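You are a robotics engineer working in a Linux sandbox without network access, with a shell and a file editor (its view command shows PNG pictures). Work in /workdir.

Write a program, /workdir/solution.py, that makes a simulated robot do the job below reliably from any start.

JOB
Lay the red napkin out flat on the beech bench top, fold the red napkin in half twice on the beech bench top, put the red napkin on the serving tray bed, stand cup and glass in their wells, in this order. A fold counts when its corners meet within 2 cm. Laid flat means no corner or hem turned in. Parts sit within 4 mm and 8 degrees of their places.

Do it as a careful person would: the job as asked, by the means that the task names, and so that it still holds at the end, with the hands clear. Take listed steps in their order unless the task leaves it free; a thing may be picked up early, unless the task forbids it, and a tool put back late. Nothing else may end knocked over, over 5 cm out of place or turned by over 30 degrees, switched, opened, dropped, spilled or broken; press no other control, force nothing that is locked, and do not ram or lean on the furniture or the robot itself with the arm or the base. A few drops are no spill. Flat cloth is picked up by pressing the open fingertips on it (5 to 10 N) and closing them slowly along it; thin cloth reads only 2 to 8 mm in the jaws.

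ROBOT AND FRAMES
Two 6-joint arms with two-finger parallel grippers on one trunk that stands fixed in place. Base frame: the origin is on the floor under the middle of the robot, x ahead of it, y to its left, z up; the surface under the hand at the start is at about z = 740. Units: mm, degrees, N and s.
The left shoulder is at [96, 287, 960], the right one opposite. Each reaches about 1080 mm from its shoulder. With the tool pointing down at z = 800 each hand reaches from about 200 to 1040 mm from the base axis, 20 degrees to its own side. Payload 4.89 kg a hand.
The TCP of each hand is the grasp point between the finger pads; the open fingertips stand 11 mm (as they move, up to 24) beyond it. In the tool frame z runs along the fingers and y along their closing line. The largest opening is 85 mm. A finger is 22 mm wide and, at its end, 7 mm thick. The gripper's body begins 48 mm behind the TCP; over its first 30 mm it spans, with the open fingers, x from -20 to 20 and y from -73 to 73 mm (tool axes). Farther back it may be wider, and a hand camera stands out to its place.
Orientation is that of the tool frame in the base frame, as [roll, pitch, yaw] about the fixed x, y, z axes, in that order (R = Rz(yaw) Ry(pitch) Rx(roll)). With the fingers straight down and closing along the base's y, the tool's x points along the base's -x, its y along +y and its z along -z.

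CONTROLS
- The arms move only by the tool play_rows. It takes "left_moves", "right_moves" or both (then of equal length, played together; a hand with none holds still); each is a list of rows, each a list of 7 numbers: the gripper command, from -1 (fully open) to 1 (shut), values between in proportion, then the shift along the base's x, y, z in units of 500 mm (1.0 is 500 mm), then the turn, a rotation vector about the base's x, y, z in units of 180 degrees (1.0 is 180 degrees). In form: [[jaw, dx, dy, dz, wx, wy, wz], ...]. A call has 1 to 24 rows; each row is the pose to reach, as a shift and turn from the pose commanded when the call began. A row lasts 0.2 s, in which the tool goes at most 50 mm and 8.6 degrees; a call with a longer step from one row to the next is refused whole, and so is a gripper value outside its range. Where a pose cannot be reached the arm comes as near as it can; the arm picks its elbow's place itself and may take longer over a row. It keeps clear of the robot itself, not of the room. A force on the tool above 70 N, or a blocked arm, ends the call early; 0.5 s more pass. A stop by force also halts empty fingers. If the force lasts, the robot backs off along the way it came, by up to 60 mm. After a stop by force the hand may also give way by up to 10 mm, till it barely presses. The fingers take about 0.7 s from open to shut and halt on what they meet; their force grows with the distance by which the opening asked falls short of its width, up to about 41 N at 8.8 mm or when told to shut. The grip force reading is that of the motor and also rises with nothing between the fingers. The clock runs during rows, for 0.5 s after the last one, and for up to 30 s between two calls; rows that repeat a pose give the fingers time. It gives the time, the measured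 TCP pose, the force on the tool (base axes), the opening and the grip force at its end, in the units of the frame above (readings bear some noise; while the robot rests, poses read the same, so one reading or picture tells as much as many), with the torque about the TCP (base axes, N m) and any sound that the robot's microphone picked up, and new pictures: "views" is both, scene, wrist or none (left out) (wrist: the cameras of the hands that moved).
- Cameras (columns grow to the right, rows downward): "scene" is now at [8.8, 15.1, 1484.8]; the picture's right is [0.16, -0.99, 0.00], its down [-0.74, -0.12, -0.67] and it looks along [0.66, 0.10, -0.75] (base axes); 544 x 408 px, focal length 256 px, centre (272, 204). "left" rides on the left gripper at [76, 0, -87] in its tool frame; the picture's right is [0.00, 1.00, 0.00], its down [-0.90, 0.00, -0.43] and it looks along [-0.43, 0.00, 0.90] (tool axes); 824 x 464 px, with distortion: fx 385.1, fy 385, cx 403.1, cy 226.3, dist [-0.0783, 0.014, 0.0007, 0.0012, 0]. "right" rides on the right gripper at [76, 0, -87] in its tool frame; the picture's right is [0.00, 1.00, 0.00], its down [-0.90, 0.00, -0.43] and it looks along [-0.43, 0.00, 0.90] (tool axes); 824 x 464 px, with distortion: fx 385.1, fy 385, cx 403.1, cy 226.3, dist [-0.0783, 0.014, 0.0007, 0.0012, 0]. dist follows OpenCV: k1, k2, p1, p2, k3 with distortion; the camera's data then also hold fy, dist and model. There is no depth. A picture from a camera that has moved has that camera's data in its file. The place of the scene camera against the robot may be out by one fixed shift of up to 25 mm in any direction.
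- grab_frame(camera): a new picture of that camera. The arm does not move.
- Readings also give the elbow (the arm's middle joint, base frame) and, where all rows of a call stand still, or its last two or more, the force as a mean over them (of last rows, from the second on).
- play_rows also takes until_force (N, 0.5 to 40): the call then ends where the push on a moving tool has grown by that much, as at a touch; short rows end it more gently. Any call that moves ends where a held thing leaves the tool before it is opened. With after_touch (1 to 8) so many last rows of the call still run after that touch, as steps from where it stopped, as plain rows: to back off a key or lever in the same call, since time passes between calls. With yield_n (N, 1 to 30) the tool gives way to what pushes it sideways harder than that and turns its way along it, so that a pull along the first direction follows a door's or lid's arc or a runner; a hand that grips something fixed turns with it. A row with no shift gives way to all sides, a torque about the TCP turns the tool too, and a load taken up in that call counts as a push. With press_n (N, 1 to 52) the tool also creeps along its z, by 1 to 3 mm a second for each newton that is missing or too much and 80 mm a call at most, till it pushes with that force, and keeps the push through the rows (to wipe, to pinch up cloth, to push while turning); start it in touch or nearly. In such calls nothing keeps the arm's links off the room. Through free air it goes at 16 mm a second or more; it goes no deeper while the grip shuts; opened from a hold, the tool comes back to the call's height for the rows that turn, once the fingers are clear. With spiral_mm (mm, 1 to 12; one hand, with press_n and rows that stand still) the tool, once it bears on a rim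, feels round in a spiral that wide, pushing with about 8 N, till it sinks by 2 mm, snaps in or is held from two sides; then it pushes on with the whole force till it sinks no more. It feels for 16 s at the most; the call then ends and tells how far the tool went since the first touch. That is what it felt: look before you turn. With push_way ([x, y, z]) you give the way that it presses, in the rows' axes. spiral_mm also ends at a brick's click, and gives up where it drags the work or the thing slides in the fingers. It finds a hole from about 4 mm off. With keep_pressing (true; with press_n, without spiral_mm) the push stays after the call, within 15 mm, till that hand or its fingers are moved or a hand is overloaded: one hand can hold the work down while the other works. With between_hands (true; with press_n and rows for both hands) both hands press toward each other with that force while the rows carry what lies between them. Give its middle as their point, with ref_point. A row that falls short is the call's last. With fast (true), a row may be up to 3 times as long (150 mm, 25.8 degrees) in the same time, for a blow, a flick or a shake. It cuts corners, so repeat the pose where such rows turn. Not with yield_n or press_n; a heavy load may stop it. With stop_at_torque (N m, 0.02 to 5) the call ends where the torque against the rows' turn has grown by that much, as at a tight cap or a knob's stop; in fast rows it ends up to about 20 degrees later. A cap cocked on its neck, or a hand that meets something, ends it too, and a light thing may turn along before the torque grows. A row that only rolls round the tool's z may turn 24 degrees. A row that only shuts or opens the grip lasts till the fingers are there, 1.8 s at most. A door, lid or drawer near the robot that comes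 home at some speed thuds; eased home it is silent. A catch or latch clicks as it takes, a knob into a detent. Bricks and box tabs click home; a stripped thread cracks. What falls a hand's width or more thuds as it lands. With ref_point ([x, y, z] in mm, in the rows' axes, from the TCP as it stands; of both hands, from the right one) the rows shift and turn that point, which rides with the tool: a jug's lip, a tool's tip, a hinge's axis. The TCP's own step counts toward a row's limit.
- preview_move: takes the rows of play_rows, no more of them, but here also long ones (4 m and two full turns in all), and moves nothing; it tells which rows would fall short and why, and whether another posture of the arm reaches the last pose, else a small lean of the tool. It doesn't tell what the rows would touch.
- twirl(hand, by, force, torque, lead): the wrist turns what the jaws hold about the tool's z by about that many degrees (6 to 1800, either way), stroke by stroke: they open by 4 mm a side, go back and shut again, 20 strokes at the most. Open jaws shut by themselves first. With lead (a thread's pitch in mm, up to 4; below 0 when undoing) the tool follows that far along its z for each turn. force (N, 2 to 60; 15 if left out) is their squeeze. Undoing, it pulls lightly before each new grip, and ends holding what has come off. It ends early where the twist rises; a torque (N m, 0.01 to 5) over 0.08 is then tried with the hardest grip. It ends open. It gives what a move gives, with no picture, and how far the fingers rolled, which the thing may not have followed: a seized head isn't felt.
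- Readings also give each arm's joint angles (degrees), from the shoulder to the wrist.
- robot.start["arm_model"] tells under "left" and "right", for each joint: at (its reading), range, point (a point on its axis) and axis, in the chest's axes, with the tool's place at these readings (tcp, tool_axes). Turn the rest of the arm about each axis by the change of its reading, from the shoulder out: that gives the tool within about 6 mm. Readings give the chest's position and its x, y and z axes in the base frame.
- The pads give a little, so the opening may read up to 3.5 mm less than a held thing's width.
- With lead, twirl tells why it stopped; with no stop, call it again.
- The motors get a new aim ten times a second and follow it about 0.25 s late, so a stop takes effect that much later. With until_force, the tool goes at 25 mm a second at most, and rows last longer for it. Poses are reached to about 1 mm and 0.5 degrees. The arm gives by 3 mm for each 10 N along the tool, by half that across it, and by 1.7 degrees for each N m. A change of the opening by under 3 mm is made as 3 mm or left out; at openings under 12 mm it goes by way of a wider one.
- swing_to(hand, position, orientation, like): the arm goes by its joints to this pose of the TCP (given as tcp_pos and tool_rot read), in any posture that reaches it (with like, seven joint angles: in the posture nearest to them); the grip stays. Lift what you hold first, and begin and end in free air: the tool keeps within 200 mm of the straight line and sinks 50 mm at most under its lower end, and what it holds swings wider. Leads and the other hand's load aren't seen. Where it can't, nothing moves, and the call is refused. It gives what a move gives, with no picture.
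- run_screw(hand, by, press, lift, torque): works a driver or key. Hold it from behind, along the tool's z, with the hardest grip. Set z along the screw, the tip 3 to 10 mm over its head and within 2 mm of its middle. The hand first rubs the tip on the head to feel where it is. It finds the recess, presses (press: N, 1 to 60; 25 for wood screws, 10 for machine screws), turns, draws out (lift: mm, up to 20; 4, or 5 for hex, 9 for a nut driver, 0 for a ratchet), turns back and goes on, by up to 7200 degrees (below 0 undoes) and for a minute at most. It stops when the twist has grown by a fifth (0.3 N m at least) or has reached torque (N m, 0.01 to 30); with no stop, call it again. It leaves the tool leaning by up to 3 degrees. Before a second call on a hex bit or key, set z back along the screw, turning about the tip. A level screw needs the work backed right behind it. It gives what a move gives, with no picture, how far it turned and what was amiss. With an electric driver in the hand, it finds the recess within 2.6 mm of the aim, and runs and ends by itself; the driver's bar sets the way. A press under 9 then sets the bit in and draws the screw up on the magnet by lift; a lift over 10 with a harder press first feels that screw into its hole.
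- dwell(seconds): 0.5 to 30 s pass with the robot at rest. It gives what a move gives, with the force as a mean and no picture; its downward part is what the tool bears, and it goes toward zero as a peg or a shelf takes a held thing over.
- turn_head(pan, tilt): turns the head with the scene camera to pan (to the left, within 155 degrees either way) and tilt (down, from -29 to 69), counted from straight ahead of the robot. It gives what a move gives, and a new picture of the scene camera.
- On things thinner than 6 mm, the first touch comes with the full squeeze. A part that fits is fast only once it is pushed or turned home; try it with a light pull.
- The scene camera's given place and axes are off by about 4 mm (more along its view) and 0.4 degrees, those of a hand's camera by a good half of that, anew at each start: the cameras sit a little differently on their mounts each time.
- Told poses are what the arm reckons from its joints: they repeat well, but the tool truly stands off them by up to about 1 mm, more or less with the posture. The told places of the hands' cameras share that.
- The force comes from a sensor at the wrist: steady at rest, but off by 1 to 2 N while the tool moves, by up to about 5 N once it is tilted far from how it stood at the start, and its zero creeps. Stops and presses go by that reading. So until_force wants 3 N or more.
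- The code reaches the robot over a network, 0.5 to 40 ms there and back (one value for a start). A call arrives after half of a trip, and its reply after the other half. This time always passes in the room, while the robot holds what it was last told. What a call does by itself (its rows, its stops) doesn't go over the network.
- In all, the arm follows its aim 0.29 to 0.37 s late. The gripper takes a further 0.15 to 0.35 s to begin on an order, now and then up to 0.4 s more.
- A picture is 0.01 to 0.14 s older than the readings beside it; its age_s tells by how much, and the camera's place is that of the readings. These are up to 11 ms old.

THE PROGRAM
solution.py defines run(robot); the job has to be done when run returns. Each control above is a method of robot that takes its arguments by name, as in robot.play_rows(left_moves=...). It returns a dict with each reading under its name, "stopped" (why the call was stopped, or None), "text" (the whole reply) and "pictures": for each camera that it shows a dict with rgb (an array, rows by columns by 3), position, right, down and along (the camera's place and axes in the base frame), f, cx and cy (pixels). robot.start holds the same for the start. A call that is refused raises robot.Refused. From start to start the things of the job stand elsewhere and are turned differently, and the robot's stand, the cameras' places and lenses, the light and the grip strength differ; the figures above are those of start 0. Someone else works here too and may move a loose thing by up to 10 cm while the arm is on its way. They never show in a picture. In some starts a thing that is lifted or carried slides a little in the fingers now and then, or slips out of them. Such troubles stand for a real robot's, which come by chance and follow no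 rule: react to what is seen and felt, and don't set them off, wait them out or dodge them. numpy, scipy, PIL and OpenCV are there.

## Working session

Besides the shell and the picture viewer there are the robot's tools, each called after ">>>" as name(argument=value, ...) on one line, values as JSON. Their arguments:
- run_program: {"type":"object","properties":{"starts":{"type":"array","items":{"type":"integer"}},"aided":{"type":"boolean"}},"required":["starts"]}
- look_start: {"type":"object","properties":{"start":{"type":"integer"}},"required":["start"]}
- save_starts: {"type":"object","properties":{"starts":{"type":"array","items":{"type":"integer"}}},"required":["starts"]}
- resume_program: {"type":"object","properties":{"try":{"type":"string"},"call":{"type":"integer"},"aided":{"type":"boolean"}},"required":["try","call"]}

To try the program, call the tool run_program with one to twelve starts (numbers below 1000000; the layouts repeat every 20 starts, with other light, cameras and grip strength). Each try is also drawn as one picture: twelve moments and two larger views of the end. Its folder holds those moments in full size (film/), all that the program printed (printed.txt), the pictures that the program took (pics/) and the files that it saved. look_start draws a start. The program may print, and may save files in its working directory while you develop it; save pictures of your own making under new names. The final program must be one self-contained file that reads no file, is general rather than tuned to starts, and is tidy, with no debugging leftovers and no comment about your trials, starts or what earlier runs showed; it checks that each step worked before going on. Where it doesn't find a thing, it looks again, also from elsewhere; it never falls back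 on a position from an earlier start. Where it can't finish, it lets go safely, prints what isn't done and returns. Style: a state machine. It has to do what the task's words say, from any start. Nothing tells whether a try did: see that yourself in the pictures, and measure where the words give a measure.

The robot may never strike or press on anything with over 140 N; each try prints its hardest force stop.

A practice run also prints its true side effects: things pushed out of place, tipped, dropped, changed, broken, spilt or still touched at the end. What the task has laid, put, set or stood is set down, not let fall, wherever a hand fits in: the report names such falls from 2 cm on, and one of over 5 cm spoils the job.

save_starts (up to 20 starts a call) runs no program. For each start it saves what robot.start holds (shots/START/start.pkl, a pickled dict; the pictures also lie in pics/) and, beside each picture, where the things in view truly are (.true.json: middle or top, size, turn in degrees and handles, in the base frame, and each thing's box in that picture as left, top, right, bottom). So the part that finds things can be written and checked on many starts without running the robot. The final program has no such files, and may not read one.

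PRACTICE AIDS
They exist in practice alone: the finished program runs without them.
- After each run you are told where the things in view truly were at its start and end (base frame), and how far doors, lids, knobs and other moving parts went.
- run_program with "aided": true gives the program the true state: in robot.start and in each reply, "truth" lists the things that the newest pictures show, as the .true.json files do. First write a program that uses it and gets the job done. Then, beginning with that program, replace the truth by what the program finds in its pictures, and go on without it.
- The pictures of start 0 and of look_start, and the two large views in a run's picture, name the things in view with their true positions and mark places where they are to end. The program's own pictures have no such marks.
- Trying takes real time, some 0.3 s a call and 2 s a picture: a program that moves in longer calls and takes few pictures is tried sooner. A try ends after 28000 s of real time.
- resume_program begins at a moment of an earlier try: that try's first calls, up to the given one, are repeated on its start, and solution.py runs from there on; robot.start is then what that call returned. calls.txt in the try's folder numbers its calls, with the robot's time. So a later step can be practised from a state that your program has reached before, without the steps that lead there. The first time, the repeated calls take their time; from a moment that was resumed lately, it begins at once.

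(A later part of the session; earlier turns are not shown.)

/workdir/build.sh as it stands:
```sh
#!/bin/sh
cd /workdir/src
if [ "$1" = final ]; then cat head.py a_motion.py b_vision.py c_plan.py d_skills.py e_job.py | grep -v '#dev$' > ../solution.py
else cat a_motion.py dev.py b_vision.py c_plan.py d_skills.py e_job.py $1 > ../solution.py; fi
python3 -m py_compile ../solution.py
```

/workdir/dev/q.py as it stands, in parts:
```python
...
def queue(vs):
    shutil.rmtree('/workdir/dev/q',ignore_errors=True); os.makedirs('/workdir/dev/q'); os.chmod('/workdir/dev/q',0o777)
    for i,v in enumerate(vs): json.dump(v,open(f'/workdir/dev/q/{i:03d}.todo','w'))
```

```bash
cd /workdir; cat src/d_skills.py
```

```text
# ------------------------------------------------------------------ skills

class Worker:
    """What the robot can do with its eyes and hands; each skill checks its result or raises a Setback."""

    def __init__(self, robot):
        self.hands = Hands(robot)
        self.cup, self.glass = Cup(), Glass()
        self.layout = self.napkin_xy = None

    # --- looking

    def view(self, xy, height, hands=HANDS[::-1], yaws=None, extra=0.0):
        """A picture from this height over xy, taken by the free hand that gets there most easily."""
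        options = []
        for h in (h for h in hands if not self.hands.holding[h]):
            now = self.hands.pose(h)
            for yaw, back in itertools.product(yaws or np.arange(-180, 180, 30), (12, 0, 24)):
                p = nearest_yaw(h, looking_down(xy, height, yaw, back), prefer=now[3])
                cost = norm(p[:3] - now[:3]) + 5 * abs(p[3] - now[3]) + 20 * abs(back - 12)
                if Arm(h, p).is_possible():
                    options.append((cost + 400 * hands.index(h), h, p))
        for _, h, p in sorted(options, key=lambda option: option[0]):
            if self.hands.route({h: p}) is not None:
                self.hands.travel({h: p})
                return self.hands.picture(h)
        raise Setback("no place to look from")

    def see_napkin(self, around=None, height=430.0, cell=1.5):
        """The napkin's whole outline, from as many pictures as that takes."""
        aim = centre = self.napkin_xy if around is None else around
        pictures = []
        for _ in range(4):
            pictures.append(self.view(aim, height))
            cloth = Cloth(pictures, self.layout.bench, Grid.around(centre, 380, 3.0))
            centre, unseen = cloth.centre, cloth.unseen_edge()
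            if len(unseen) < 3:
                self.napkin_xy = centre
                low, high = cloth.outline.min(0) - 60, cloth.outline.max(0) + 60
                return Cloth(pictures, self.layout.bench, Grid(low, high, cell))
            aim = unseen[np.argmin(cdist(unseen, unseen).sum(1))]
            aim = aim + 40 * unit(aim - centre)
        raise Setback("the napkin's outline was not seen all round")

    def see_tail(self, plan, lay):
        """The trailing part of the cloth that was just laid."""
        aim = plan.centre - (lay.half - 70) * plan.forward
        picture = self.view(aim, 430.0)
        return Cloth([picture], self.layout.bench, Grid.around(aim, 330, 2.0))

    def locate(self, vessel, hands=HANDS[::-1]):
        xy = vessel.trace(self.view(vessel.xy, vessel.floor + vessel.height + 200, hands), vessel.xy)
        if xy is None:
            vessel.xy = None
            raise Setback(f"the {vessel.name} is not where it was")
        vessel.xy = xy

    def locate_well(self, vessel):
        """Looks down into the vessel's well and brings the tray's place up to date."""
        tray = self.layout.tray
        near = tray.at(vessel.well)
        xy = vessel.trace_well(self.view(near, 220.0, ["left"]), near)
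        if xy is None:
            raise Setback("the tray is not where it was")
        tray.centre += xy - near
        return xy

    def calibrate(self, hand, xy, level, trace):
        """Finds how the camera sits on its mount, from a circle seen from opposite sides at two heights."""
        heights = (level + 190, level + 340)
        for yaw in Arm(hand, pose(xy, 0, 0)).azimuth + np.array([-90, -70, -110, -50, -130]):
            poses = [looking_down(xy, z, yaw + turn) for z, turn in zip(heights + heights[::-1], (0, 0, 180, 180))]
            if all(Arm(hand, p).is_possible() for p in poses):
                break
        terms, found = [], []
        for p in poses:
            self.hands.travel({hand: p})
            self.hands.call("dwell", seconds=0.5)
            picture = self.hands.picture(hand)
            centre = trace(picture, xy)
            if centre is None:
                raise Setback("a round mark was lost from view")
            across, distance = picture.axes[:2, :2].T, picture.origin[2] - BENCH_Z - level
            terms.append(np.c_[np.eye(2), -across, -across * distance])
            found.append(centre)
        solution, *_ = np.linalg.lstsq(np.vstack(terms), np.hstack(found), rcond=None)
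        misfit = np.abs(np.vstack(terms) @ solution - np.hstack(found)).max()
        log('calibrated', hand, solution[:4], solution[4:] * 57.3, 'misfit', round(misfit, 2))  #dev
        if misfit > 1.5:
            raise Setback("a round mark moved while it was measured")
        self.hands.mounting[hand] = self.hands.mounting[hand] + solution[2:]
        return solution[:2]

    # --- cup and glass

    def vessel_grips(self, hand, vessel):
        """Upright grips round the rim, clear of the handle and of the other vessel, best first."""
        neighbour = self.cup if vessel is self.glass else self.glass
        apart, options = neighbour.xy - vessel.xy, []
        for yaw in np.arange(-180, 180, 15.0):
            p = nearest_yaw(hand, pose(vessel.xy, vessel.floor + vessel.height - 28, yaw))
            off_handle = 0 if vessel.handle is None else abs(wrap(yaw - vessel.handle, 180))
            fingers = np.outer([-60, 60], heading(yaw + 90))
            room = np.linalg.norm(fingers - apart, axis=1).min()
            if off_handle < 45 and room > 55 and Arm(hand, shifted(p, up=70)).spare_reach() > 4:
                cost = off_handle / 30 + max(110 - room, 0) / 20 + abs(p[3] - Arm(hand, p).azimuth) / 90
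                options.append((cost, p))
        return [p for _, p in sorted(options, key=lambda option: option[0])]

    def carry_way(self, hand, vessel, goal, napkin):
        """Points from the vessel to the goal that keep on the bench and clear of the napkin and the other vessel."""
        neighbour = self.cup if vessel is self.glass else self.glass
        off_cloth = napkin.grid.depth(~napkin.mask, border=False)

        def rooms(xy):
            reach = np.linalg.norm(xy - Arm.base_of(hand)[:2], axis=-1)
            return np.array([self.layout.bench.depth(xy) - 45, reach - 300, 880 - reach,
                             np.linalg.norm(xy - neighbour.xy, axis=-1) - 115,
                             napkin.grid.sample(off_cloth, xy, outside=999) - 65])

        least = np.minimum(rooms(np.array([vessel.xy, goal])).min(1) - 3, 0)
        return way_between(vessel.xy, goal, lambda xy: (rooms(xy) >= least[:, None, None]).all(0))

    def move_vessel(self, hand, vessel, goal, floor, napkin):
        """Carries the vessel, just clear of what is under it, and sets it down on the floor at the goal."""
        hands = self.hands
        way, grips = self.carry_way(hand, vessel, goal, napkin), self.vessel_grips(hand, vessel)
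        grip = next((p for p in grips if hands.route({hand: shifted(p, up=55)}) is not None), None)
        if way is None or grip is None:
            raise Setback(f"no way to carry the {vessel.name}")
        hands.travel({hand: shifted(grip, up=55)})
        seen = vessel.trace(hands.picture(hand), vessel.xy, strict=False)
        if seen is None or norm(seen - vessel.xy) > 8:
            raise Setback(f"the {vessel.name} has moved")
        if hands.move({hand: [grip]}, step=5.0, until_force=6):
            raise Setback(f"the fingers met the {vessel.name} too early")
        hands.grip([hand], [2 * vessel.radius + 10] * 2 + [2 * vessel.radius - 7] * 4)
        show(hands, 'gripped ' + vessel.name)  #dev
        if abs(hands.gap(hand) - 2 * vessel.radius) > 5.5:
            raise Setback(f"the {vessel.name} was not gripped")
        hands.holding[hand] = vessel
        standing = height_of(grip) - vessel.floor
        over_tray = self.layout.tray.distance(way) < 75
        heights = standing + 10 + Tray.HEIGHT * ndimage.maximum_filter1d(over_tray, 3)
        swing = Arm(hand, pose(goal, 0, 0)).azimuth - Arm(hand, grip).azimuth
        swing = np.clip(grip[3], *grip[3] + swing + np.array([-25, 25])) - grip[3]
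        poses = [pose(xy, z, grip[3] + swing * t) for xy, z, t in zip(way, heights, np.linspace(0, 1, len(way)))]
        stride = max(1, int(24 / np.linalg.norm(np.diff(way, axis=0), axis=1).max()))
        hands.move({hand: poses[:-1:stride] + poses[-1:]}, step=25.0)
        vessel.xy = goal
        self.set_down(hand, at_height(poses[-1], standing + floor), feel=floor > 0)
        vessel.floor = floor

    def set_down(self, hand, goal, feel=False):
        """Lowers a held vessel until it bears; if that is too early, it feels for the well."""
        hands, vessel = self.hands, self.hands.holding[hand]
        hands.move({hand: [shifted(goal, up=-4)]}, step=1.5, until_force=3.5)
        show(hands, f'touched {hands.pose(hand)[2] - goal[2]:.1f}')  #dev
        if feel and hands.pose(hand)[2] > goal[2] + 3:
            hands.grip([hand], [hands.jaw[hand]] * 3, press_n=6, spiral_mm=4)
            show(hands, f'spiralled {hands.pose(hand)[2] - goal[2]:.1f}')  #dev
        hands.holding[hand] = None
        hands.grip([hand], [2 * vessel.radius + 8] * 2 + [OPEN - 5] * 2)
        hands.move({hand: [shifted(hands.pose(hand), up=55)]}, step=20.0)

    # --- cloth

    def pinch(self, grips, opening, force=8.0, expected=None):
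        """Presses the open fingertips on the cloth and closes them along it."""
        hands = self.hands
        hands.travel({h: at_height(p, HOVER) for h, p in grips.items()}, gap=opening)
        self.confirm(list(grips)[-1], expected)
        hands.move({h: [at_height(p, 5 + self.layout.level(p))] for h, p in grips.items()}, step=25.0)
        hands.grip(list(grips), [opening] * 5 + list(np.arange(opening - 15, 11, -15)) + [0] * 5, press_n=force)
        show(hands, 'pinched')  #dev
        for h in grips:
            hands.holding[h] = "napkin"
        self.check_cloth_held()

    def confirm(self, hand, expected):
        """Makes sure, just before touching it, that the napkin still lies as it was seen."""
        if expected is not None:
            now = Cloth([self.hands.picture(hand)], self.layout.bench, expected.grid)
            log('  differs', now.differs_from(expected))  #dev
            if now.differs_from(expected) > 1200:
                self.napkin_xy = now.centre
                raise Setback("the napkin has moved")

    def check_cloth_held(self):
        for h in HANDS:
            if self.hands.holding[h] == "napkin" and self.hands.gap(h) < 0.7:
                self.hands.holding[h] = None
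                raise Setback(f"the {h} hand has no cloth")

    def pick_edge(self, hand, cloth, points, inset):
        """Pinches the cloth just inside the first of these points of its outline that the hand can get to."""
        for point in points:
            outward = cloth.outward(point)
            grips = [grip_at(hand, point - inset * outward, bearing(outward) + turn) for turn in (90, -90)]
            for grip in sorted((p for p in grips if p is not None),
                               key=lambda p: abs(p[3] - Arm(hand, p).azimuth) + 5 * norm(p[4:])):
                poses = {**self.hands.poses(), hand: grip}
                if (self.hands.route({hand: at_height(grip, HOVER)}) is not None
                        and (not self.hands.holding[other(hand)] or clearance(*poses.values()) > Hands.ROOM)):
                    return self.pinch({hand: grip}, 46)
        raise Setback("no edge of the napkin is within reach")

    def lay(self, plan, taut=None, pause=1.0):
        """Lifts the held cloth till it hangs, draws it out to the width taut and lays it down."""
        hands, laying = self.hands, plan.laying
        hands.move(plan.lifting, step=35.0)
        hands.call("dwell", seconds=pause)
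        self.check_cloth_held()
        truth(hands, 'hang')  #dev
        if taut:
            before = hands.poses()
            apart = before["left"][:2] - before["right"][:2]
            spread = unit(apart) * np.clip(taut - norm(apart), 0, 70) / 2
            if norm(spread) > 1:
                hands.move({h: [within_reach(h, shifted(before[h], SIDE[h] * spread))] for h in HANDS},
                           step=3.0, until_force=3.5)
                show(hands, f'stretched from {norm(apart):.0f} to {norm(hands.pose("left")[:2] - hands.pose("right")[:2]):.0f}')  #dev
                laying = {h: [within_reach(h, shifted(p, hands.pose(h)[:2] - before[h][:2])) for p in way]
                          for h, way in laying.items()}
        hands.move({h: [at_height(p, height_of(p) + self.layout.level(p) * (height_of(p) < 20)) for p in way[1:]]
                    for h, way in laying.items()}, step=25.0)
        self.check_cloth_held()
        self.napkin_xy = plan.centre

    def release(self, names, opening=34.0):
        """Opens the fingers and draws them back along themselves."""
        hands = self.hands
        for h in names:
            hands.holding[h] = None
        poses = {h: hands.pose(h) for h in names}
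        hands.move({h: [shifted(p, up=6)] * 3 for h, p in poses.items()}, gap=opening)
        hands.move({h: [within_reach(h, p - np.r_[90 * tool_axes(p)[:, 2], 0, 0, 0])] for h, p in poses.items()})

    def plan_pair(self, lay, ends, preferred, forward=None, check=None):
        """Grips at one of these pairs of points, and a lay that can follow from them."""
        for a, b in ends:
            for grips in pairs_of_grips(a, b)[:4]:
                if self.hands.route({h: at_height(p, HOVER) for h, p in grips.items()}) is None:
                    continue
                forwards = [bearing(a - b) + 90, bearing(a - b) - 90] if forward is None else [forward]
                plan = lay.plan(self.layout, grips, grips, forwards, preferred, check)
                if plan:
                    return grips, plan
        return None, None

    def lay_held(self, lay, taut=None):
        """Lays the cloth down roughly, away from the robot, from the points at which it is held."""
        poses = self.hands.poses()
        grips = {h: poses[h] for h in HANDS if self.hands.holding[h]}
        line = bearing(poses["left"][:2] - poses["right"][:2])
        if len(grips) == 1:
            idle = other(*grips)
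            self.hands.travel({idle: Hands.REST[idle]})
        plan = lay.plan(self.layout, grips, self.hands.poses(), [line + 90, line - 90] * (len(grips) - 1), [0])
        if plan is None:
            raise Setback("no room to lay the napkin down")
        log('lay', plan.centre, bearing(plan.forward))  #dev
        self.lay(plan, taut)
        truth(self.hands, 'laid')  #dev
        return plan

    def let_go(self):
        """Sets down whatever is held and lifts the open hands clear."""
        hands = self.hands
        for h in HANDS:
            held = hands.holding[h]
            if isinstance(held, Vessel):
                held.xy, held.floor = hands.pose(h)[:2], 0.0
                self.set_down(h, at_height(hands.pose(h), held.height - 28))
        holders = [h for h in HANDS if hands.holding[h]]
        if holders:
            poses = {h: hands.pose(h) for h in holders}
            inward = (self.layout.workplace() - middle_of(poses)) * (max(map(height_of, poses.values())) > 60)
            for share in (1.0, 0.5, 0.0):
                ways = {h: [within_reach(h, at_height(shifted(p, share * inward), 25))] for h, p in poses.items()}
                if hands.is_free(hands.poses(), ways):
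                    hands.move(ways, step=30.0)
                    break
            self.napkin_xy = middle_of({h: hands.pose(h) for h in holders})
        hands.holding = {h: None for h in HANDS}
        hands.grip(HANDS, [max(70.0, *hands.jaw.values())] * 3)
        low = {h: p for h, p in hands.poses().items() if height_of(p) < Hands.TRAVEL_HEIGHT}
        if low:
            hands.move({h: [within_reach(h, at_height(p, Hands.TRAVEL_HEIGHT))] for h, p in low.items()}, step=30.0)
```

```bash
cd /workdir; cat src/e_job.py
```

```text
# ------------------------------------------------------------------ the state machine

class Job(Worker):
    """Each state is a method that does one step and returns the next state."""
    MOST_SETBACKS, MOST_STEPS = 14, 90

    def __init__(self, robot):
        super().__init__(robot)
        self.calibrated = set()
        self.folds = self.relays = self.picks = self.pulls = 0
        self.napkin_served = False
        self.cloth = self.quad = None

    def run(self):
        state, setbacks = self.survey, 0
        for _ in range(self.MOST_STEPS):
            log('==', state.__name__, self.hands.reading['time_s'])  #dev
            if state.__name__ == V.get('stop'): break  #dev
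            try:
                state = state()
            except Setback as setback:
                print(f"{state.__name__}: {setback}")
                log('SETBACK', setback)  #dev
                setbacks += 1
                state = self.recover if setbacks <= self.MOST_SETBACKS else None
            if state is None:
                break
        self.finish()

    def finish(self):
        try:
            self.let_go()
            self.hands.travel(Hands.REST)
        except Setback as setback:
            print(f"finish: {setback}")
        undone = [what for what, done in (
            ("fold the napkin twice", self.folds == 2), ("put the napkin on the tray", self.napkin_served),
            ("stand the cup in its well", self.cup.served), ("stand the glass in its well", self.glass.served))
            if not done]
        print("Not done: " + "; ".join(undone) if undone else "Done.")

    def recover(self):
        if "napkin" in self.hands.holding.values() and self.hands.pose("left")[2] > 0 and self.folds < 2:
            self.folds = 0
        self.let_go()
        return self.survey

    def survey(self):
        """Looks over the whole bench with both hands and finds everything on it."""
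        hands, pictures = self.hands, []
        for x, back in ((510, 25), (630, 0)):
            hands.travel({h: looking_down((x, y), 480, 0, back) for h, y in zip(HANDS, (450, -170))})
            pictures += [hands.picture(h) for h in HANDS]
        bench = self.layout.bench if self.layout else Bench(pictures)
        self.layout = Layout(bench, Tray.find(pictures, bench), (self.cup, self.glass))
        self.cloth = Cloth(pictures, bench, bench.grid(3.0))
        self.napkin_xy = self.cloth.centre
        grid = bench.grid(1.5)
        points = grid.points()
        allowed = ((bench.depth(points) > 15) * (self.cloth.grid.sample(np.float32(self.cloth.mask), points) < 0.5)
                   * np.where(self.layout.tray.distance(points) < 0, 0.7, 1.0))
        for vessel in (self.cup, self.glass):
            if vessel.xy is None:
                vessel.xy = vessel.search(pictures, grid, allowed)
                if vessel.xy is None:
                    raise Setback(f"the {vessel.name} was not found")
                vessel.floor = 0.0 if self.layout.tray.distance(vessel.xy) > 0 else 10.0
            allowed *= np.linalg.norm(points - vessel.xy, axis=-1) > 45
        log('layout', bench.low, bench.high, self.layout.tray.centre, self.layout.tray.yaw, self.cup.xy, self.glass.xy, self.napkin_xy, self.layout.workplace())  #dev
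        return self.prepare

    def prepare(self):
        """Calibrates each hand's camera once, and then goes on with whatever is still to do."""
        tray, glass = self.layout.tray, self.glass
        if "left" not in self.calibrated:
            near = tray.at(glass.well)
            tray.centre += self.calibrate("left", near, Tray.HEIGHT, glass.trace_well) - near
            self.calibrated.add("left")
        if "right" not in self.calibrated:
            near, glass.xy = glass.xy, None
            glass.xy = self.calibrate("right", near, glass.height, glass.trace)
            self.calibrated.add("right")
        if self.napkin_served:
            return self.serve_vessel
        return self.clear_workplace

    def clear_workplace(self):
        """Stands the cup and the glass aside, where the left hand can fetch them later."""
        layout, workplace = self.layout, self.layout.workplace()
        vessel = next((v for v in (self.glass, self.cup) if norm(v.xy - workplace) < 400), None)
        if vessel is None:
            return (self.inspect, self.check_first_fold, self.check_second_fold)[self.folds]
        neighbour = self.cup if vessel is self.glass else self.glass
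        self.locate(vessel)
        spots = layout.bench.grid(15.0).points().reshape(-1, 2)
        reach = {h: np.linalg.norm(spots - Arm.base_of(h)[:2], axis=1) for h in HANDS}
        free = ((layout.bench.depth(spots) > 50) & (layout.tray.distance(spots) > 70)
                & (np.linalg.norm(spots - neighbour.xy, axis=1) > 135)
                & (cdist(spots, self.cloth.outline).min(1) > 90) & (reach["left"] > 350) & (reach["left"] < 800))
        cost = np.linalg.norm(spots - vessel.xy, axis=1)
        if norm(vessel.xy - Arm.base_of("left")[:2]) < 850 and self.vessel_grips("left", vessel):
            hand = "left"
            cost += 4 * np.maximum(520 - np.linalg.norm(spots - workplace, axis=1), 0)
            cost += 4 * np.maximum(workplace[1] + 380 - spots[:, 1], 0)
        else:
            hand = "right"
            free &= (reach["right"] > 350) & (reach["right"] < 800)
        self.move_vessel(hand, vessel, spots[np.argmin(np.where(free, cost, np.inf))], 0.0, self.cloth)
        return self.clear_workplace

    # --- laying the napkin flat

    def inspect(self):
        """Decides from the napkin's outline how to get it flat."""
        self.folds = 0
        self.cloth = self.see_napkin()
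        quad = self.quad = Quad(self.cloth)
        share = quad.area / NAPKIN ** 2
        log('quad share', round(share, 3), 'sides', quad.sides, 'diag', quad.diagonals, 'blunt', quad.bluntness, 'dents', quad.dents, 'corners', quad.corners.round().tolist())  #dev
        truth(self.hands, 'inspected', fresh=False)  #dev
        if (share > 0.93 and quad.sides.min() > NAPKIN - 20 and quad.bluntness.max() < 7 and quad.dents.max() < 18
                and self.layout.room(quad.corners).min() > 0):
            self.relays = 0
            if self.pulls < 3 and (np.ptp(quad.diagonals) > 5 or quad.diagonals.min() < 1.4 * NAPKIN):
                return self.square_up
            return self.first_fold
        self.pulls = 0
        if share > 0.62 and self.relays < 4:
            return self.relay
        self.relays = 0
        return self.pick_tip

    def pick_tip(self):
        self.picks += 1
        tips = self.cloth.tips()[:4]
        start = (self.picks - 1) % len(tips)
        hand = "right" if self.cloth.centre[1] < 150 else "left"
        self.pick_edge(hand, self.cloth, tips[start:] + tips[:start], 18)
        return self.hang_from_one

    def hang_from_one(self):
        """Cloth that hangs from one point ends in a corner; a corner is held if that is a diagonal away."""
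        holder = next(h for h in HANDS if self.hands.holding[h])
        plan = self.lay_held(FROM_ONE_POINT)
        cloth = self.see_tail(plan, FROM_ONE_POINT)
        distances = np.linalg.norm(cloth.outline - self.hands.pose(holder)[:2], axis=1)
        tip = cloth.outline[np.argmax(distances)]
        log('tail', tip, round(distances.max()))  #dev
        if distances.max() < 1.22 * NAPKIN:
            self.pick_edge(other(holder), cloth, [tip], 18)
            self.release([holder])
            return self.hang_from_one
        axis = unit(self.hands.pose(holder)[:2] - tip)
        sides = sorted(cloth.beside(tip, 110), key=lambda point: -abs((point - tip) @ left_of(axis)))
        self.pick_edge(other(holder), cloth, sides, 12)
        self.helper = other(holder)
        return self.hang_from_slant

    def hang_from_slant(self):
        """Held at a corner and beside the opposite one, the cloth trails a corner that adjoins the held one."""
        plan = self.lay_held(FROM_A_SLANT)
        self.release([self.helper])
        cloth = self.see_tail(plan, FROM_A_SLANT)
        tip = cloth.outline[np.argmin(cloth.outline @ plan.forward)]
        log('tail', tip, round(norm(tip - self.hands.pose(other(self.helper))[:2])))  #dev
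        self.pick_edge(self.helper, cloth, [tip], 18)
        return self.hang_from_corners

    def hang_from_corners(self):
        self.lay_held(FROM_TWO_CORNERS, taut=NAPKIN - 30)
        self.release(HANDS, 46)
        return self.inspect

    def relay(self):
        """Takes the best hem by its ends and lays the napkin down afresh, the same side up."""
        self.relays += 1
        quad, inset, side = self.quad, 12.0, 16.0
        flaws = (quad.bluntness + np.roll(quad.bluntness, -1) + quad.dents / 2
                 + np.abs(quad.sides - NAPKIN) / 3)
        for k in np.argsort(flaws):
            along, inward = quad.along(k), left_of(quad.along(k))
            ends = [corner + way * (side + 1.4 * blunt) * along for corner, blunt, way in zip(
                (quad.corner(k), quad.corner(k + 1)), np.roll(np.maximum(quad.bluntness - 4, 0), -k), (1, -1))]
            shares = [(end - quad.corner(k)) @ along / quad.sides[k] for end in ends]
            points = [quad.on_side(k, share) + inset * inward for share in shares]
            grips, plan = self.plan_pair(FROM_A_HEM, [points], [0, 180], bearing(-inward))
            if plan:
                log('relay side', k, flaws, plan.centre, bearing(plan.forward))  #dev
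                self.pinch(grips, 40, expected=self.cloth)
                self.lay(plan, taut=norm(points[0] - points[1]) + NAPKIN + 2 - quad.sides[k])
                self.release(HANDS, 40)
                return self.inspect
        return self.pick_tip

    def square_up(self):
        """Presses on the ends of the shorter diagonal and draws them apart."""
        self.pulls += 1
        hands, k = self.hands, int(np.argmin(self.quad.diagonals))
        a, b = self.quad.corner(k), self.quad.corner(k + 2)
        pull = np.clip(1.425 * NAPKIN - self.quad.diagonals[k], 5, 25)
        for grips in pairs_of_grips(a - 28 * unit(a - b), b + 28 * unit(a - b)):
            hover = {h: at_height(p, HOVER) for h, p in grips.items()}
            if hands.route(hover) is not None:
                hands.travel(hover, gap=0.0)
                self.confirm("right", self.cloth)
                hands.move({h: [at_height(p, 4)] for h, p in grips.items()}, step=25.0)
                hands.grip(HANDS, [0] * 5, press_n=4)
                outward = unit(grips["left"][:2] - grips["right"][:2]) * pull / 2
                hands.move({h: [shifted(p, SIDE[h] * outward)] for h, p in hands.poses().items()}, step=2.0, press_n=4)
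                hands.move({h: [at_height(p, HOVER)] for h, p in hands.poses().items()})
                break
        return self.inspect

    # --- folding

    def first_fold(self):
        """Lifts the napkin by the ends of a middle line, so that it hangs doubled, and lays it down."""
        quad, ends = self.quad, []
        for k in sorted((0, 1), key=lambda k: abs(quad.along(k)[0])):
            a, b = quad.on_side(k), quad.on_side(k + 2)
            ends.append((a + 14 * unit(b - a), b + 14 * unit(a - b)))

        def allows_second(centre, forward, _):
            return len(pairs_of_grips(centre + 70 * forward, centre - 47 * forward)) > 0

        grips, plan = self.plan_pair(FIRST_FOLD, ends, [90], check=allows_second)
        if plan is None:
            return self.relay
        self.pinch(grips, 44, 9.0, expected=self.cloth)
        self.lay(plan, taut=V.get('taut1'), pause=1.5)
        self.release(HANDS, 30)
        self.folds, self.spine = 1, plan.forward
        return self.check_first_fold

    def check_first_fold(self):
        self.cloth = self.see_napkin(height=380.0, cell=1.0)
        quad = self.quad = Quad(self.cloth)
        log('fold1 sides', quad.sides, 'blunt', quad.bluntness, 'dents', quad.dents, 'corners', quad.corners.round().tolist())  #dev
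        truth(self.hands, 'FOLD1', fresh=False)  #dev
        return self.second_fold

    def second_fold(self):
        """Does the same across the doubled napkin, with a wide pinch that takes both layers."""
        quad = self.quad
        k = int(np.argmin([left_of(quad.along(k)) @ self.spine for k in range(4)]))
        spine, hems = quad.on_side(k), quad.on_side(k + 2)
        ends = [(spine + 18 * unit(hems - spine), hems + 40 * unit(spine - hems))]
        grips, plan = self.plan_pair(SECOND_FOLD, ends, [0, 180])
        if plan is None:
            raise Setback("no room for the second fold")
        self.pinch(grips, 76, 10.0, expected=self.cloth)
        self.lay(plan, pause=1.5)
        self.release(HANDS, 30)
        turn = wrap(bearing(plan.forward) - bearing(quad.along(k)), 180)
        self.folds, self.closed_corner = 2, plan.forward + turned(self.spine, turn)
        return self.check_second_fold

    def check_second_fold(self):
        self.cloth = self.see_napkin(height=320.0, cell=1.0)
        quad = self.quad = Quad(self.cloth)
        log('fold2 sides', quad.sides, 'blunt', quad.bluntness, 'dents', quad.dents, 'corners', quad.corners.round().tolist())  #dev
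        truth(self.hands, 'FOLD2', fresh=False)  #dev
        return self.serve_napkin

    # --- serving

    def serve_napkin(self):
        """Draws the folded napkin onto the tray's bed by its closed corner."""
        hands, quad = self.hands, self.quad
        self.locate_well(self.glass)
        k = int(np.argmax(quad.corners @ self.closed_corner))
        facing = unit(quad.corner(k) - quad.centre)
        spot = quad.tips[k] - 22 * facing
        for (fingers, turns), side in itertools.product(tow_ways(self.layout, spot, quad.centre), (90, -90)):
            grip = grip_at("left", spot, bearing(facing) + side)
            if grip is None:
                continue
            way = [within_reach("left", pose(xy, 32, grip[3] + turn)) for xy, turn in zip(fingers, turns)]
            way = way[:-2] + [at_height(way[-2], 26), at_height(way[-1], 16)]
            if Hands.is_free({"left": grip, "right": Hands.REST["right"]}, {"left": way}):
                break
        else:
            raise Setback("no way onto the tray")
        hands.travel({"left": at_height(grip, Hands.TRAVEL_HEIGHT), "right": Hands.REST["right"]})
        self.pinch({"left": grip}, 56, expected=self.cloth)
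        hands.move({"left": way}, step=25.0)
        self.check_cloth_held()
        self.release(["left"], 56)
        self.napkin_xy, self.closed_corner = self.layout.tray.at(Tray.BED), heading(bearing(facing) + turns[-1])
        return self.check_served

    def check_served(self):
        self.cloth = self.see_napkin(height=320.0, cell=1.0)
        quad = self.quad = Quad(self.cloth)
        tray = self.layout.tray
        log('served off', quad.centre - tray.at(Tray.BED), 'turn', wrap(bearing(quad.along(0)) - tray.yaw, 90))  #dev
        truth(self.hands, 'SERVED', fresh=False)  #dev
        self.napkin_served = True
        return self.serve_vessel

    def serve_vessel(self):
        """Stands the cup, and then the glass, in its well."""
        vessel = next((v for v in (self.cup, self.glass) if not v.served), None)
        if vessel is None:
            return None
        if vessel.floor == 0:
            vessel.well_xy = self.locate_well(vessel)
        self.locate(vessel, ["left"])
        self.move_vessel("left", vessel, vessel.well_xy, Tray.FLOOR, self.cloth)
        self.locate(vessel, ["left"])
        log('vessel off', vessel.xy - vessel.well_xy)  #dev
        vessel.served = norm(vessel.xy - vessel.well_xy) < 3
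        return self.serve_vessel


def run(robot):
    V.update(variant())  #dev
    Job(robot).run()
```

```bash
cd /workdir; ./build.sh; cd dev; python3 -c "from q import queue; queue([{}]*3)"; ls q
```

```text
000.todo
001.todo
002.todo
```

>>> run_program(starts=[8,10,9], aided=true)

```text
start 8: the program ran to its end; ended at 662 s after 339 calls; force stops 0; side effects: none; picture: runs/050_start8/film.png
truly, at the start (base frame, mm): red napkin middle [713.0, -343.0, 748.0], its own corners [[655.0, -230.0, 741.0], [759.0, -379.0, 755.0], [719.0, -296.0, 759.0], [836.0, -321.0, 747.0]], 37% lying open; beech bench top top [680.0, 100.0, 740.0], turned 90.0 degrees; serving tray bed top [631.0, 135.0, 746.0], turned 56.0 degrees; serving tray middle [596.0, 158.0, 747.0], turned 56.0 degrees; orange demitasse cup middle [439.0, -247.0, 767.0], turned -109.0 degrees; small water glass middle [407.0, -362.0, 778.0], turned -47.0 degrees; shipping label middle [625.0, -625.0, 815.0], turned -90.0 degrees; label feeder middle [655.0, -625.0, 777.0], turned -90.0 degrees; sugar cube box middle [508.0, -620.0, 755.0], turned -87.0 degrees
truly, at the end (base frame, mm): red napkin middle [703.0, -225.0, 749.0], its own corners [[711.0, -329.0, 752.0], [736.0, -266.0, 744.0], [584.0, -179.0, 741.0], [527.0, -190.0, 741.0]], 38% lying open; beech bench top top [680.0, 100.0, 740.0], turned 90.0 degrees; serving tray bed top [631.0, 135.0, 746.0], turned 56.0 degrees; serving tray middle [596.0, 158.0, 747.0], turned 56.0 degrees; orange demitasse cup middle [415.0, 336.0, 767.0], turned -76.0 degrees; small water glass middle [343.0, 207.0, 778.0], turned -42.0 degrees; almond cookie box middle [385.0, -570.0, 759.0], turned -3.0 degrees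; shipping label middle [625.0, -625.0, 815.0], turned -90.0 degrees; sugar cube box middle [508.0, -620.0, 755.0], turned -87.0 degrees; ground coffee pack middle [385.0, -665.0, 760.0], turned 2.0 degrees; label feeder middle [655.0, -625.0, 777.0], turned -90.0 degrees
truly, parts that move: brown carton left wall turns from 90 (shut) to 0 (open) degrees: 2 at the start, 2 to 2 on the way, 2 at the end; brown carton left top flap turns from 90 (shut) to 0 (open) degrees: 0 at the start, 0 to 0 on the way, 0 at the end; brown carton front top flap turns from 90 (shut) to 0 (open) degrees: 0 at the start, 0 to 0 on the way, 0 at the end
clear_workplace: no way to carry the glass
hang_from_one: no place to look from
hang_from_one: no place to look from
hang_from_one: no place to look from
hang_from_one: no place to look from
hang_from_one: no place to look from
hang_from_one: no place to look from
hang_from_one: no place to look from
hang_from_one: no place to look from
pick_tip: the right hand has no cloth
hang_from_one: no place to look from
hang_from_one: no place to look from
hang_from_one: no place to look from
Not done: fold the napkin twice; put the napkin on the tray; stand the cup in its well; stand the glass in its well

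start 10: the program ran to its end; ended at 1007 s after 479 calls; force stops 0; side effects: none; picture: runs/050_start10/film.png
truly, at the start (base frame, mm): red napkin middle [870.0, -308.0, 747.0], its own corners [[797.0, -185.0, 741.0], [936.0, -363.0, 757.0], [876.0, -260.0, 753.0], [997.0, -290.0, 749.0]], 37% lying open; beech bench top top [880.0, 150.0, 740.0], turned 90.0 degrees; serving tray bed top [784.0, 189.0, 746.0], turned -11.0 degrees; serving tray middle [792.0, 230.0, 747.0], turned -11.0 degrees; orange demitasse cup middle [680.0, -224.0, 767.0], turned 159.0 degrees; small water glass middle [581.0, -387.0, 778.0], turned 156.0 degrees; almond cookie box middle [585.0, -520.0, 759.0], turned -3.0 degrees; shipping label middle [825.0, -575.0, 815.0], turned -90.0 degrees; sugar cube box middle [708.0, -570.0, 755.0], turned -87.0 degrees; label feeder middle [855.0, -575.0, 777.0], turned -90.0 degrees; ground coffee pack middle [585.0, -615.0, 760.0], turned 2.0 degrees
truly, at the end (base frame, mm): red napkin middle [850.0, -180.0, 752.0], its own corners [[944.0, -254.0, 750.0], [803.0, -151.0, 741.0], [672.0, -233.0, 770.0], [799.0, -187.0, 762.0]], 29% lying open; beech bench top top [880.0, 150.0, 740.0], turned 90.0 degrees; serving tray bed top [784.0, 189.0, 746.0], turned -11.0 degrees; serving tray middle [792.0, 230.0, 747.0], turned -11.0 degrees; orange demitasse cup middle [632.0, 444.0, 767.0], turned -172.0 degrees; small water glass middle [547.0, 324.0, 778.0], turned 176.0 degrees; almond cookie box middle [585.0, -520.0, 759.0], turned -3.0 degrees; ground coffee pack middle [585.0, -615.0, 760.0], turned 2.0 degrees; sugar cube box middle [708.0, -570.0, 755.0], turned -87.0 degrees
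truly, parts that move: brown carton left bottom flap turns from 90 (shut) to 0 (open) degrees: 0 at the start, 0 to 0 on the way, 0 at the end; brown carton left wall turns from 90 (shut) to 0 (open) degrees: 2 at the start, 2 to 2 on the way, 2 at the end; brown carton left top flap turns from 90 (shut) to 0 (open) degrees: 0 at the start, 0 to 0 on the way, 0 at the end; brown carton front top flap turns from 90 (shut) to 0 (open) degrees: 0 at the start, 0 to 0 on the way, 0 at the end
hang_from_one: no edge of the napkin is within reach
hang_from_one: no edge of the napkin is within reach
hang_from_one: no edge of the napkin is within reach
hang_from_one: no edge of the napkin is within reach
hang_from_one: no edge of the napkin is within reach
hang_from_one: stopped: stopped in row 5 (right hand): the held thing left the tool; the commanded pose is now the measured one
hang_from_one: no edge of the napkin is within reach
inspect: no place to look from
hang_from_one: no free way for the hands
Not done: fold the napkin twice; put the napkin on the tray; stand the cup in its well; stand the glass in its well

start 9: the program ran to its end; ended at 178 s after 163 calls; force stops 0; side effects: none; picture: runs/050_start9/film.png
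truly, at the start (base frame, mm): red napkin middle [718.0, -240.0, 748.0], its own corners [[676.0, -117.0, 741.0], [771.0, -291.0, 758.0], [730.0, -193.0, 755.0], [845.0, -234.0, 749.0]], 36% lying open; beech bench top top [730.0, 200.0, 740.0], turned 90.0 degrees; serving tray bed top [629.0, 534.0, 746.0], turned 112.0 degrees; serving tray middle [590.0, 518.0, 747.0], turned 112.0 degrees; orange demitasse cup middle [486.0, -177.0, 767.0], turned 161.0 degrees; small water glass middle [481.0, -285.0, 778.0], turned 95.0 degrees; almond cookie box middle [435.0, -470.0, 759.0], turned -3.0 degrees; shipping label middle [675.0, -525.0, 815.0], turned -90.0 degrees
truly, at the end (base frame, mm): red napkin middle [718.0, -240.0, 748.0], its own corners [[676.0, -117.0, 741.0], [771.0, -291.0, 758.0], [730.0, -193.0, 755.0], [845.0, -234.0, 749.0]], 36% lying open; beech bench top top [730.0, 200.0, 740.0], turned 90.0 degrees; serving tray bed top [629.0, 534.0, 746.0], turned 112.0 degrees; serving tray middle [590.0, 518.0, 747.0], turned 112.0 degrees; orange demitasse cup middle [486.0, -177.0, 767.0], turned 161.0 degrees; small water glass middle [481.0, -285.0, 778.0], turned 95.0 degrees; almond cookie box middle [435.0, -470.0, 759.0], turned -3.0 degrees; ground coffee pack middle [435.0, -565.0, 760.0], turned 2.0 degrees; sugar cube box middle [558.0, -520.0, 755.0], turned -87.0 degrees; shipping label middle [675.0, -525.0, 815.0], turned -90.0 degrees; brown carton left bottom flap middle [418.0, -715.0, 748.0], turned to 0.0 degrees (shut 90.0, open 0.0); label feeder middle [705.0, -525.0, 777.0], turned -90.0 degrees; brown carton left wall middle [500.0, -715.0, 748.0], turned to 2.0 degrees (shut 90.0, open 0.0); brown carton front bottom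 flap middle [414.0, -745.0, 742.0], turned to 0.0 degrees (shut 90.0, open 0.0); brown carton left top flap middle [582.0, -715.0, 748.0], turned to 0.0 degrees (shut 90.0, open 0.0); brown carton middle [500.0, -745.0, 742.0], turned -90.0 degrees
truly, parts that move: brown carton left wall turns from 90 (shut) to 0 (open) degrees: 2 at the start, 2 to 2 on the way, 2 at the end; brown carton left top flap turns from 90 (shut) to 0 (open) degrees: 0 at the start, 0 to 0 on the way, 0 at the end; brown carton front top flap turns from 90 (shut) to 0 (open) degrees: 0 at the start, 0 to 0 on the way, 0 at the end; brown carton left bottom flap turns from 90 (shut) to 0 (open) degrees: 0 at the start, 0 to 0 on the way, 0 at the end; brown carton front bottom flap turns from 90 (shut) to 0 (open) degrees: 0 at the start, 0 to 0 on the way, 0 at the end
clear_workplace: no way to carry the glass
clear_workplace: no way to carry the glass
clear_workplace: no way to carry the glass
clear_workplace: no way to carry the glass
clear_workplace: no way to carry the glass
clear_workplace: no way to carry the glass
clear_workplace: no way to carry the glass
clear_workplace: no way to carry the glass
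clear_workplace: no way to carry the glass
clear_workplace: no way to carry the glass
clear_workplace: no way to carry the glass
clear_workplace: no way to carry the glass
clear_workplace: no way to carry the glass
clear_workplace: no way to carry the glass
clear_workplace: no way to carry the glass
Not done: fold the napkin twice; put the napkin on the tray; stand the cup in its well; stand the glass in its well
```

```bash
cd /workdir; head -60 runs/050_start8/log.txt | cut -c1-260; echo; head -40 runs/050_start9/log.txt | cut -c1-260
```

```text
variant {}
== survey 0.0
  tray score 0.72 0.59
  glass score 0.196 0.085
layout [ 282. -498.] [1066.  698.] [594. 170.] 146 [ 418.5 -268.5] [ 397.5 -366. ] [ 710.8 -341.8] [ 602. -248.]
== prepare 4.7
  circle 23.5 [-0.   0.2 23. ] round 1.0
  circle 23.5 [-0.4 -0.1 23.4] round 1.0
  circle 23.5 [-0.1 -0.4 23.4] round 1.0
  circle 23.5 [ 0.3 -0.4 23.3] round 1.0
calibrated left [529.7 271.5   1.5  -0.8] [-0.4  0.3] misfit 0.18
  circle 24.3 [-0.  -0.1 24.9] round 1.0
  circle 24.3 [ 0.4 -0.4 24.8] round 1.0
  circle 24.3 [ 0.4  0.1 24.9] round 0.99
  circle 24.3 [ 0.1 -0.1 24.9] round 1.0
calibrated right [ 405.  -361.6    0.3    4.7] [0.2 0.3] misfit 0.07
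== clear_workplace 45.0
  circle 24.3 [ 0.4  0.3 25.1] round 1.0
SETBACK no way to carry the glass
== recover 46.5
== survey 49.0
  tray score 0.68 0.52
layout [ 282. -498.] [1066.  698.] [598. 166.] 146 [ 418.5 -268.5] [ 405.3 -361.2] [ 719.  -340.8] [ 602. -248.]
== prepare 55.3
== clear_workplace 55.3
  circle 24.3 [-0.  -0.5 25.1] round 1.0
  circle 24.3 [-0.   0.2 25.3] round 1.0
gripped glass t 70.1 | l [706.0, 450.0, 1108.8, 0.2, 0.1, 0.0] F[1.1, 0.2, 0.2] gap 85.3 ff 0.1 | r [405.5, -361.7, 788.5, -90.1, -0.1, 0.0] F[-0.2, -0.1, 0.0] gap 49.9 ff 26.4
touched 10.1 t 76.1 | l [706.0, 450.0, 1108.8, 0.2, 0.1, 0.0] F[0.5, 0.4, 0.8] gap 85.3 ff 0.2 | r [537.2, -198.0, 798.1, -90.1, -0.1, 0.0] F[0.1, 0.2, 0.3] gap 49.7 ff 26.8
== clear_workplace 79.8
  circle 24.3 [ 0.5 -0.6 25.1] round 0.99
  circle 24.3 [-0.1 -0.1 24.2] round 1.0
gripped glass t 91.8 | l [532.6, -197.6, 787.8, -0.3, 0.1, 0.1] F[0.5, 0.2, 0.7] gap 49.7 ff 26.8 | r [429.9, -479.8, 1059.7, 0.1, 0.1, -0.4] F[-0.1, 0.5, 0.0] gap 85.3 ff 0.1
touched -3.8 t 101.4 | l [341.8, 206.9, 784.2, 3.2, 0.0, -0.1] F[0.4, 0.5, -0.3] gap 49.7 ff 25.7 | r [429.9, -479.8, 1059.7, 0.1, 0.1, -0.4] F[-0.1, 0.4, 0.1] gap 85.3 ff 0.3
== clear_workplace 104.7
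  circle 28.0 [-1.  -1.1 29.1] round 0.85
  circle 28.0 [ 0.1 -0.4 28.1] round 0.76
gripped cup t 118.0 | l [434.2, -254.9, 766.6, -105.0, -0.1, 0.1] F[0.7, 0.9, 0.8] gap 55.1 ff 16.0 | r [430.4, -479.8, 1060.3, 0.1, 0.1, 0.0] F[-0.2, 0.0, -0.2] gap 85.3 ff 0.2
touched -0.3 t 136.4 | l [417.3, 326.9, 766.7, -71.8, 0.3, 0.1] F[0.4, -0.2, 0.7] gap 55.1 ff 15.5 | r [430.4, -479.8, 1060.3, 0.1, 0.1, 0.0] F[0.3, 0.2, -0.3] gap 85.3 ff 0.0
== clear_workplace 139.9
== inspect 139.9
quad share 0.367 sides [268.5 234.9 247.4  83.9] diag [290.8 296.2] blunt [2.  5.3 1.1 0.8] dents [10.5  0.1  5.7  3.4] corners [[857.0, -247.0], [589.0, -260.0], [678.0, -477.0], [877.0, -329.0]]
T inspected t 144.7 [[655, -230, 741], [759, -379, 755], [719, -296, 759], [836, -321, 747]] open 0.37 top 779.0 pairs [ 92.2  93.7 202.7]
== pick_tip 144.7
pinched t 152.9 | l [416.8, 327.4, 821.8, -71.8, 0.3, -0.0] F[0.2, 0.1, -0.1] gap 80.3 ff 0.1 | r [682.0, -460.2, 743.0, -8.5, 0.4, -0.3] F[0.3, 1.2, 8.5] gap 3.1 ff 9.9
== hang_from_one 152.9
lay [ 602. -248.] 0.0
T hang t 162.7 [[333, -199, 1001], [395, -213, 1160], [303, -259, 1048], [337, -275, 913]] open 0.13 top 1272.0 pairs [ 81.9 116.3 261.2]
T laid t 169.7 [[611, -213, 741], [837, -233, 741], [682, -290, 761], [557, -309, 742]] open 0.32 top 800.0 pairs [106.6 110.1 290.1]
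SETBACK no place to look from
== recover 169.7
== survey 176.1
  tray score 0.67 0.52
layout [ 282. -498.] [1066.  698.] [598. 166.] 146 [417. 327.] [342. 207.] [ 704.2 -266.8] [ 602. -248.]
== prepare 180.9
== clear_workplace 180.9
== inspect 180.9
quad share 0.333 sides [227.2 359.7  50.7 273.3] diag [301.5 364.3] blunt [ 6.2 46.5  8.4  6. ] dents [33.5  8.4 24.8 13. ] corners [[601.0, -158.0], [538.0, -376.0], [881.0, -268.0], [867.0, -219.0]]
T inspected t 185.8 [[611, -213, 741], [838, -233, 741], [680, -291, 760], [556, -309, 742]] open 0.33 top 789.0 pairs [105.9 110.6 292.1]
== pick_tip 185.8

variant {}
== survey 0.0
  tray score 0.87 0.72
  glass score 0.249 0.061
layout [ 334. -394.] [1126.  794.] [590. 514.] 202 [ 464.5 -175. ] [ 481.  -284.5] [ 726.2 -235.4] [604.  -4.]
== prepare 4.0
  circle 23.5 [ 0.4 -0.  23.4] round 1.0
  circle 23.5 [ 0.1 -0.4 23.7] round 1.0
  circle 23.5 [ 0.4 -0.1 23.7] round 1.0
  circle 23.5 [ 0.1  0.2 23.8] round 1.0
calibrated left [460.7 526.9  -0.   -0.1] [ 0.2 -0.1] misfit 0.06
  circle 24.3 [ 0.   0.3 24.5] round 1.0
  circle 24.3 [ 0.2 -0.5 24.6] round 1.0
  circle 24.3 [-0.2  0.2 24.7] round 1.0
  circle 24.3 [-0.4 -0.4 24.6] round 1.0
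calibrated right [ 481.9 -285.1   -0.3    0.5] [0.  0.1] misfit 0.08
== clear_workplace 43.2
  circle 24.3 [ 0.2 -0.1 24.6] round 1.0
SETBACK no way to carry the glass
== recover 44.6
== survey 47.0
  tray score 0.91 0.74
layout [ 334. -394.] [1126.  794.] [590. 518.] 202 [ 464.5 -175. ] [ 482.1 -285.2] [ 728.1 -235.5] [604.  -4.]
== prepare 54.3
== clear_workplace 54.3
  circle 24.3 [-0.4  0.2 24.6] round 1.0
SETBACK no way to carry the glass
== recover 57.9
== survey 59.2
  tray score 0.92 0.73
layout [ 334. -394.] [1126.  794.] [590. 518.] 202 [ 464.5 -175. ] [ 481.7 -285. ] [ 728.1 -235.2] [604.  -4.]
== prepare 63.4
== clear_workplace 63.4
  circle 24.3 [ 0.4 -0.1 24.6] round 1.0
SETBACK no way to carry the glass
== recover 67.1
== survey 68.4
  tray score 0.92 0.74
layout [ 334. -394.] [1126.  794.] [590. 518.] 202 [ 464.5 -175. ] [ 482.1 -285.1] [ 728.  -235.5] [604.  -4.]
== prepare 72.4
```

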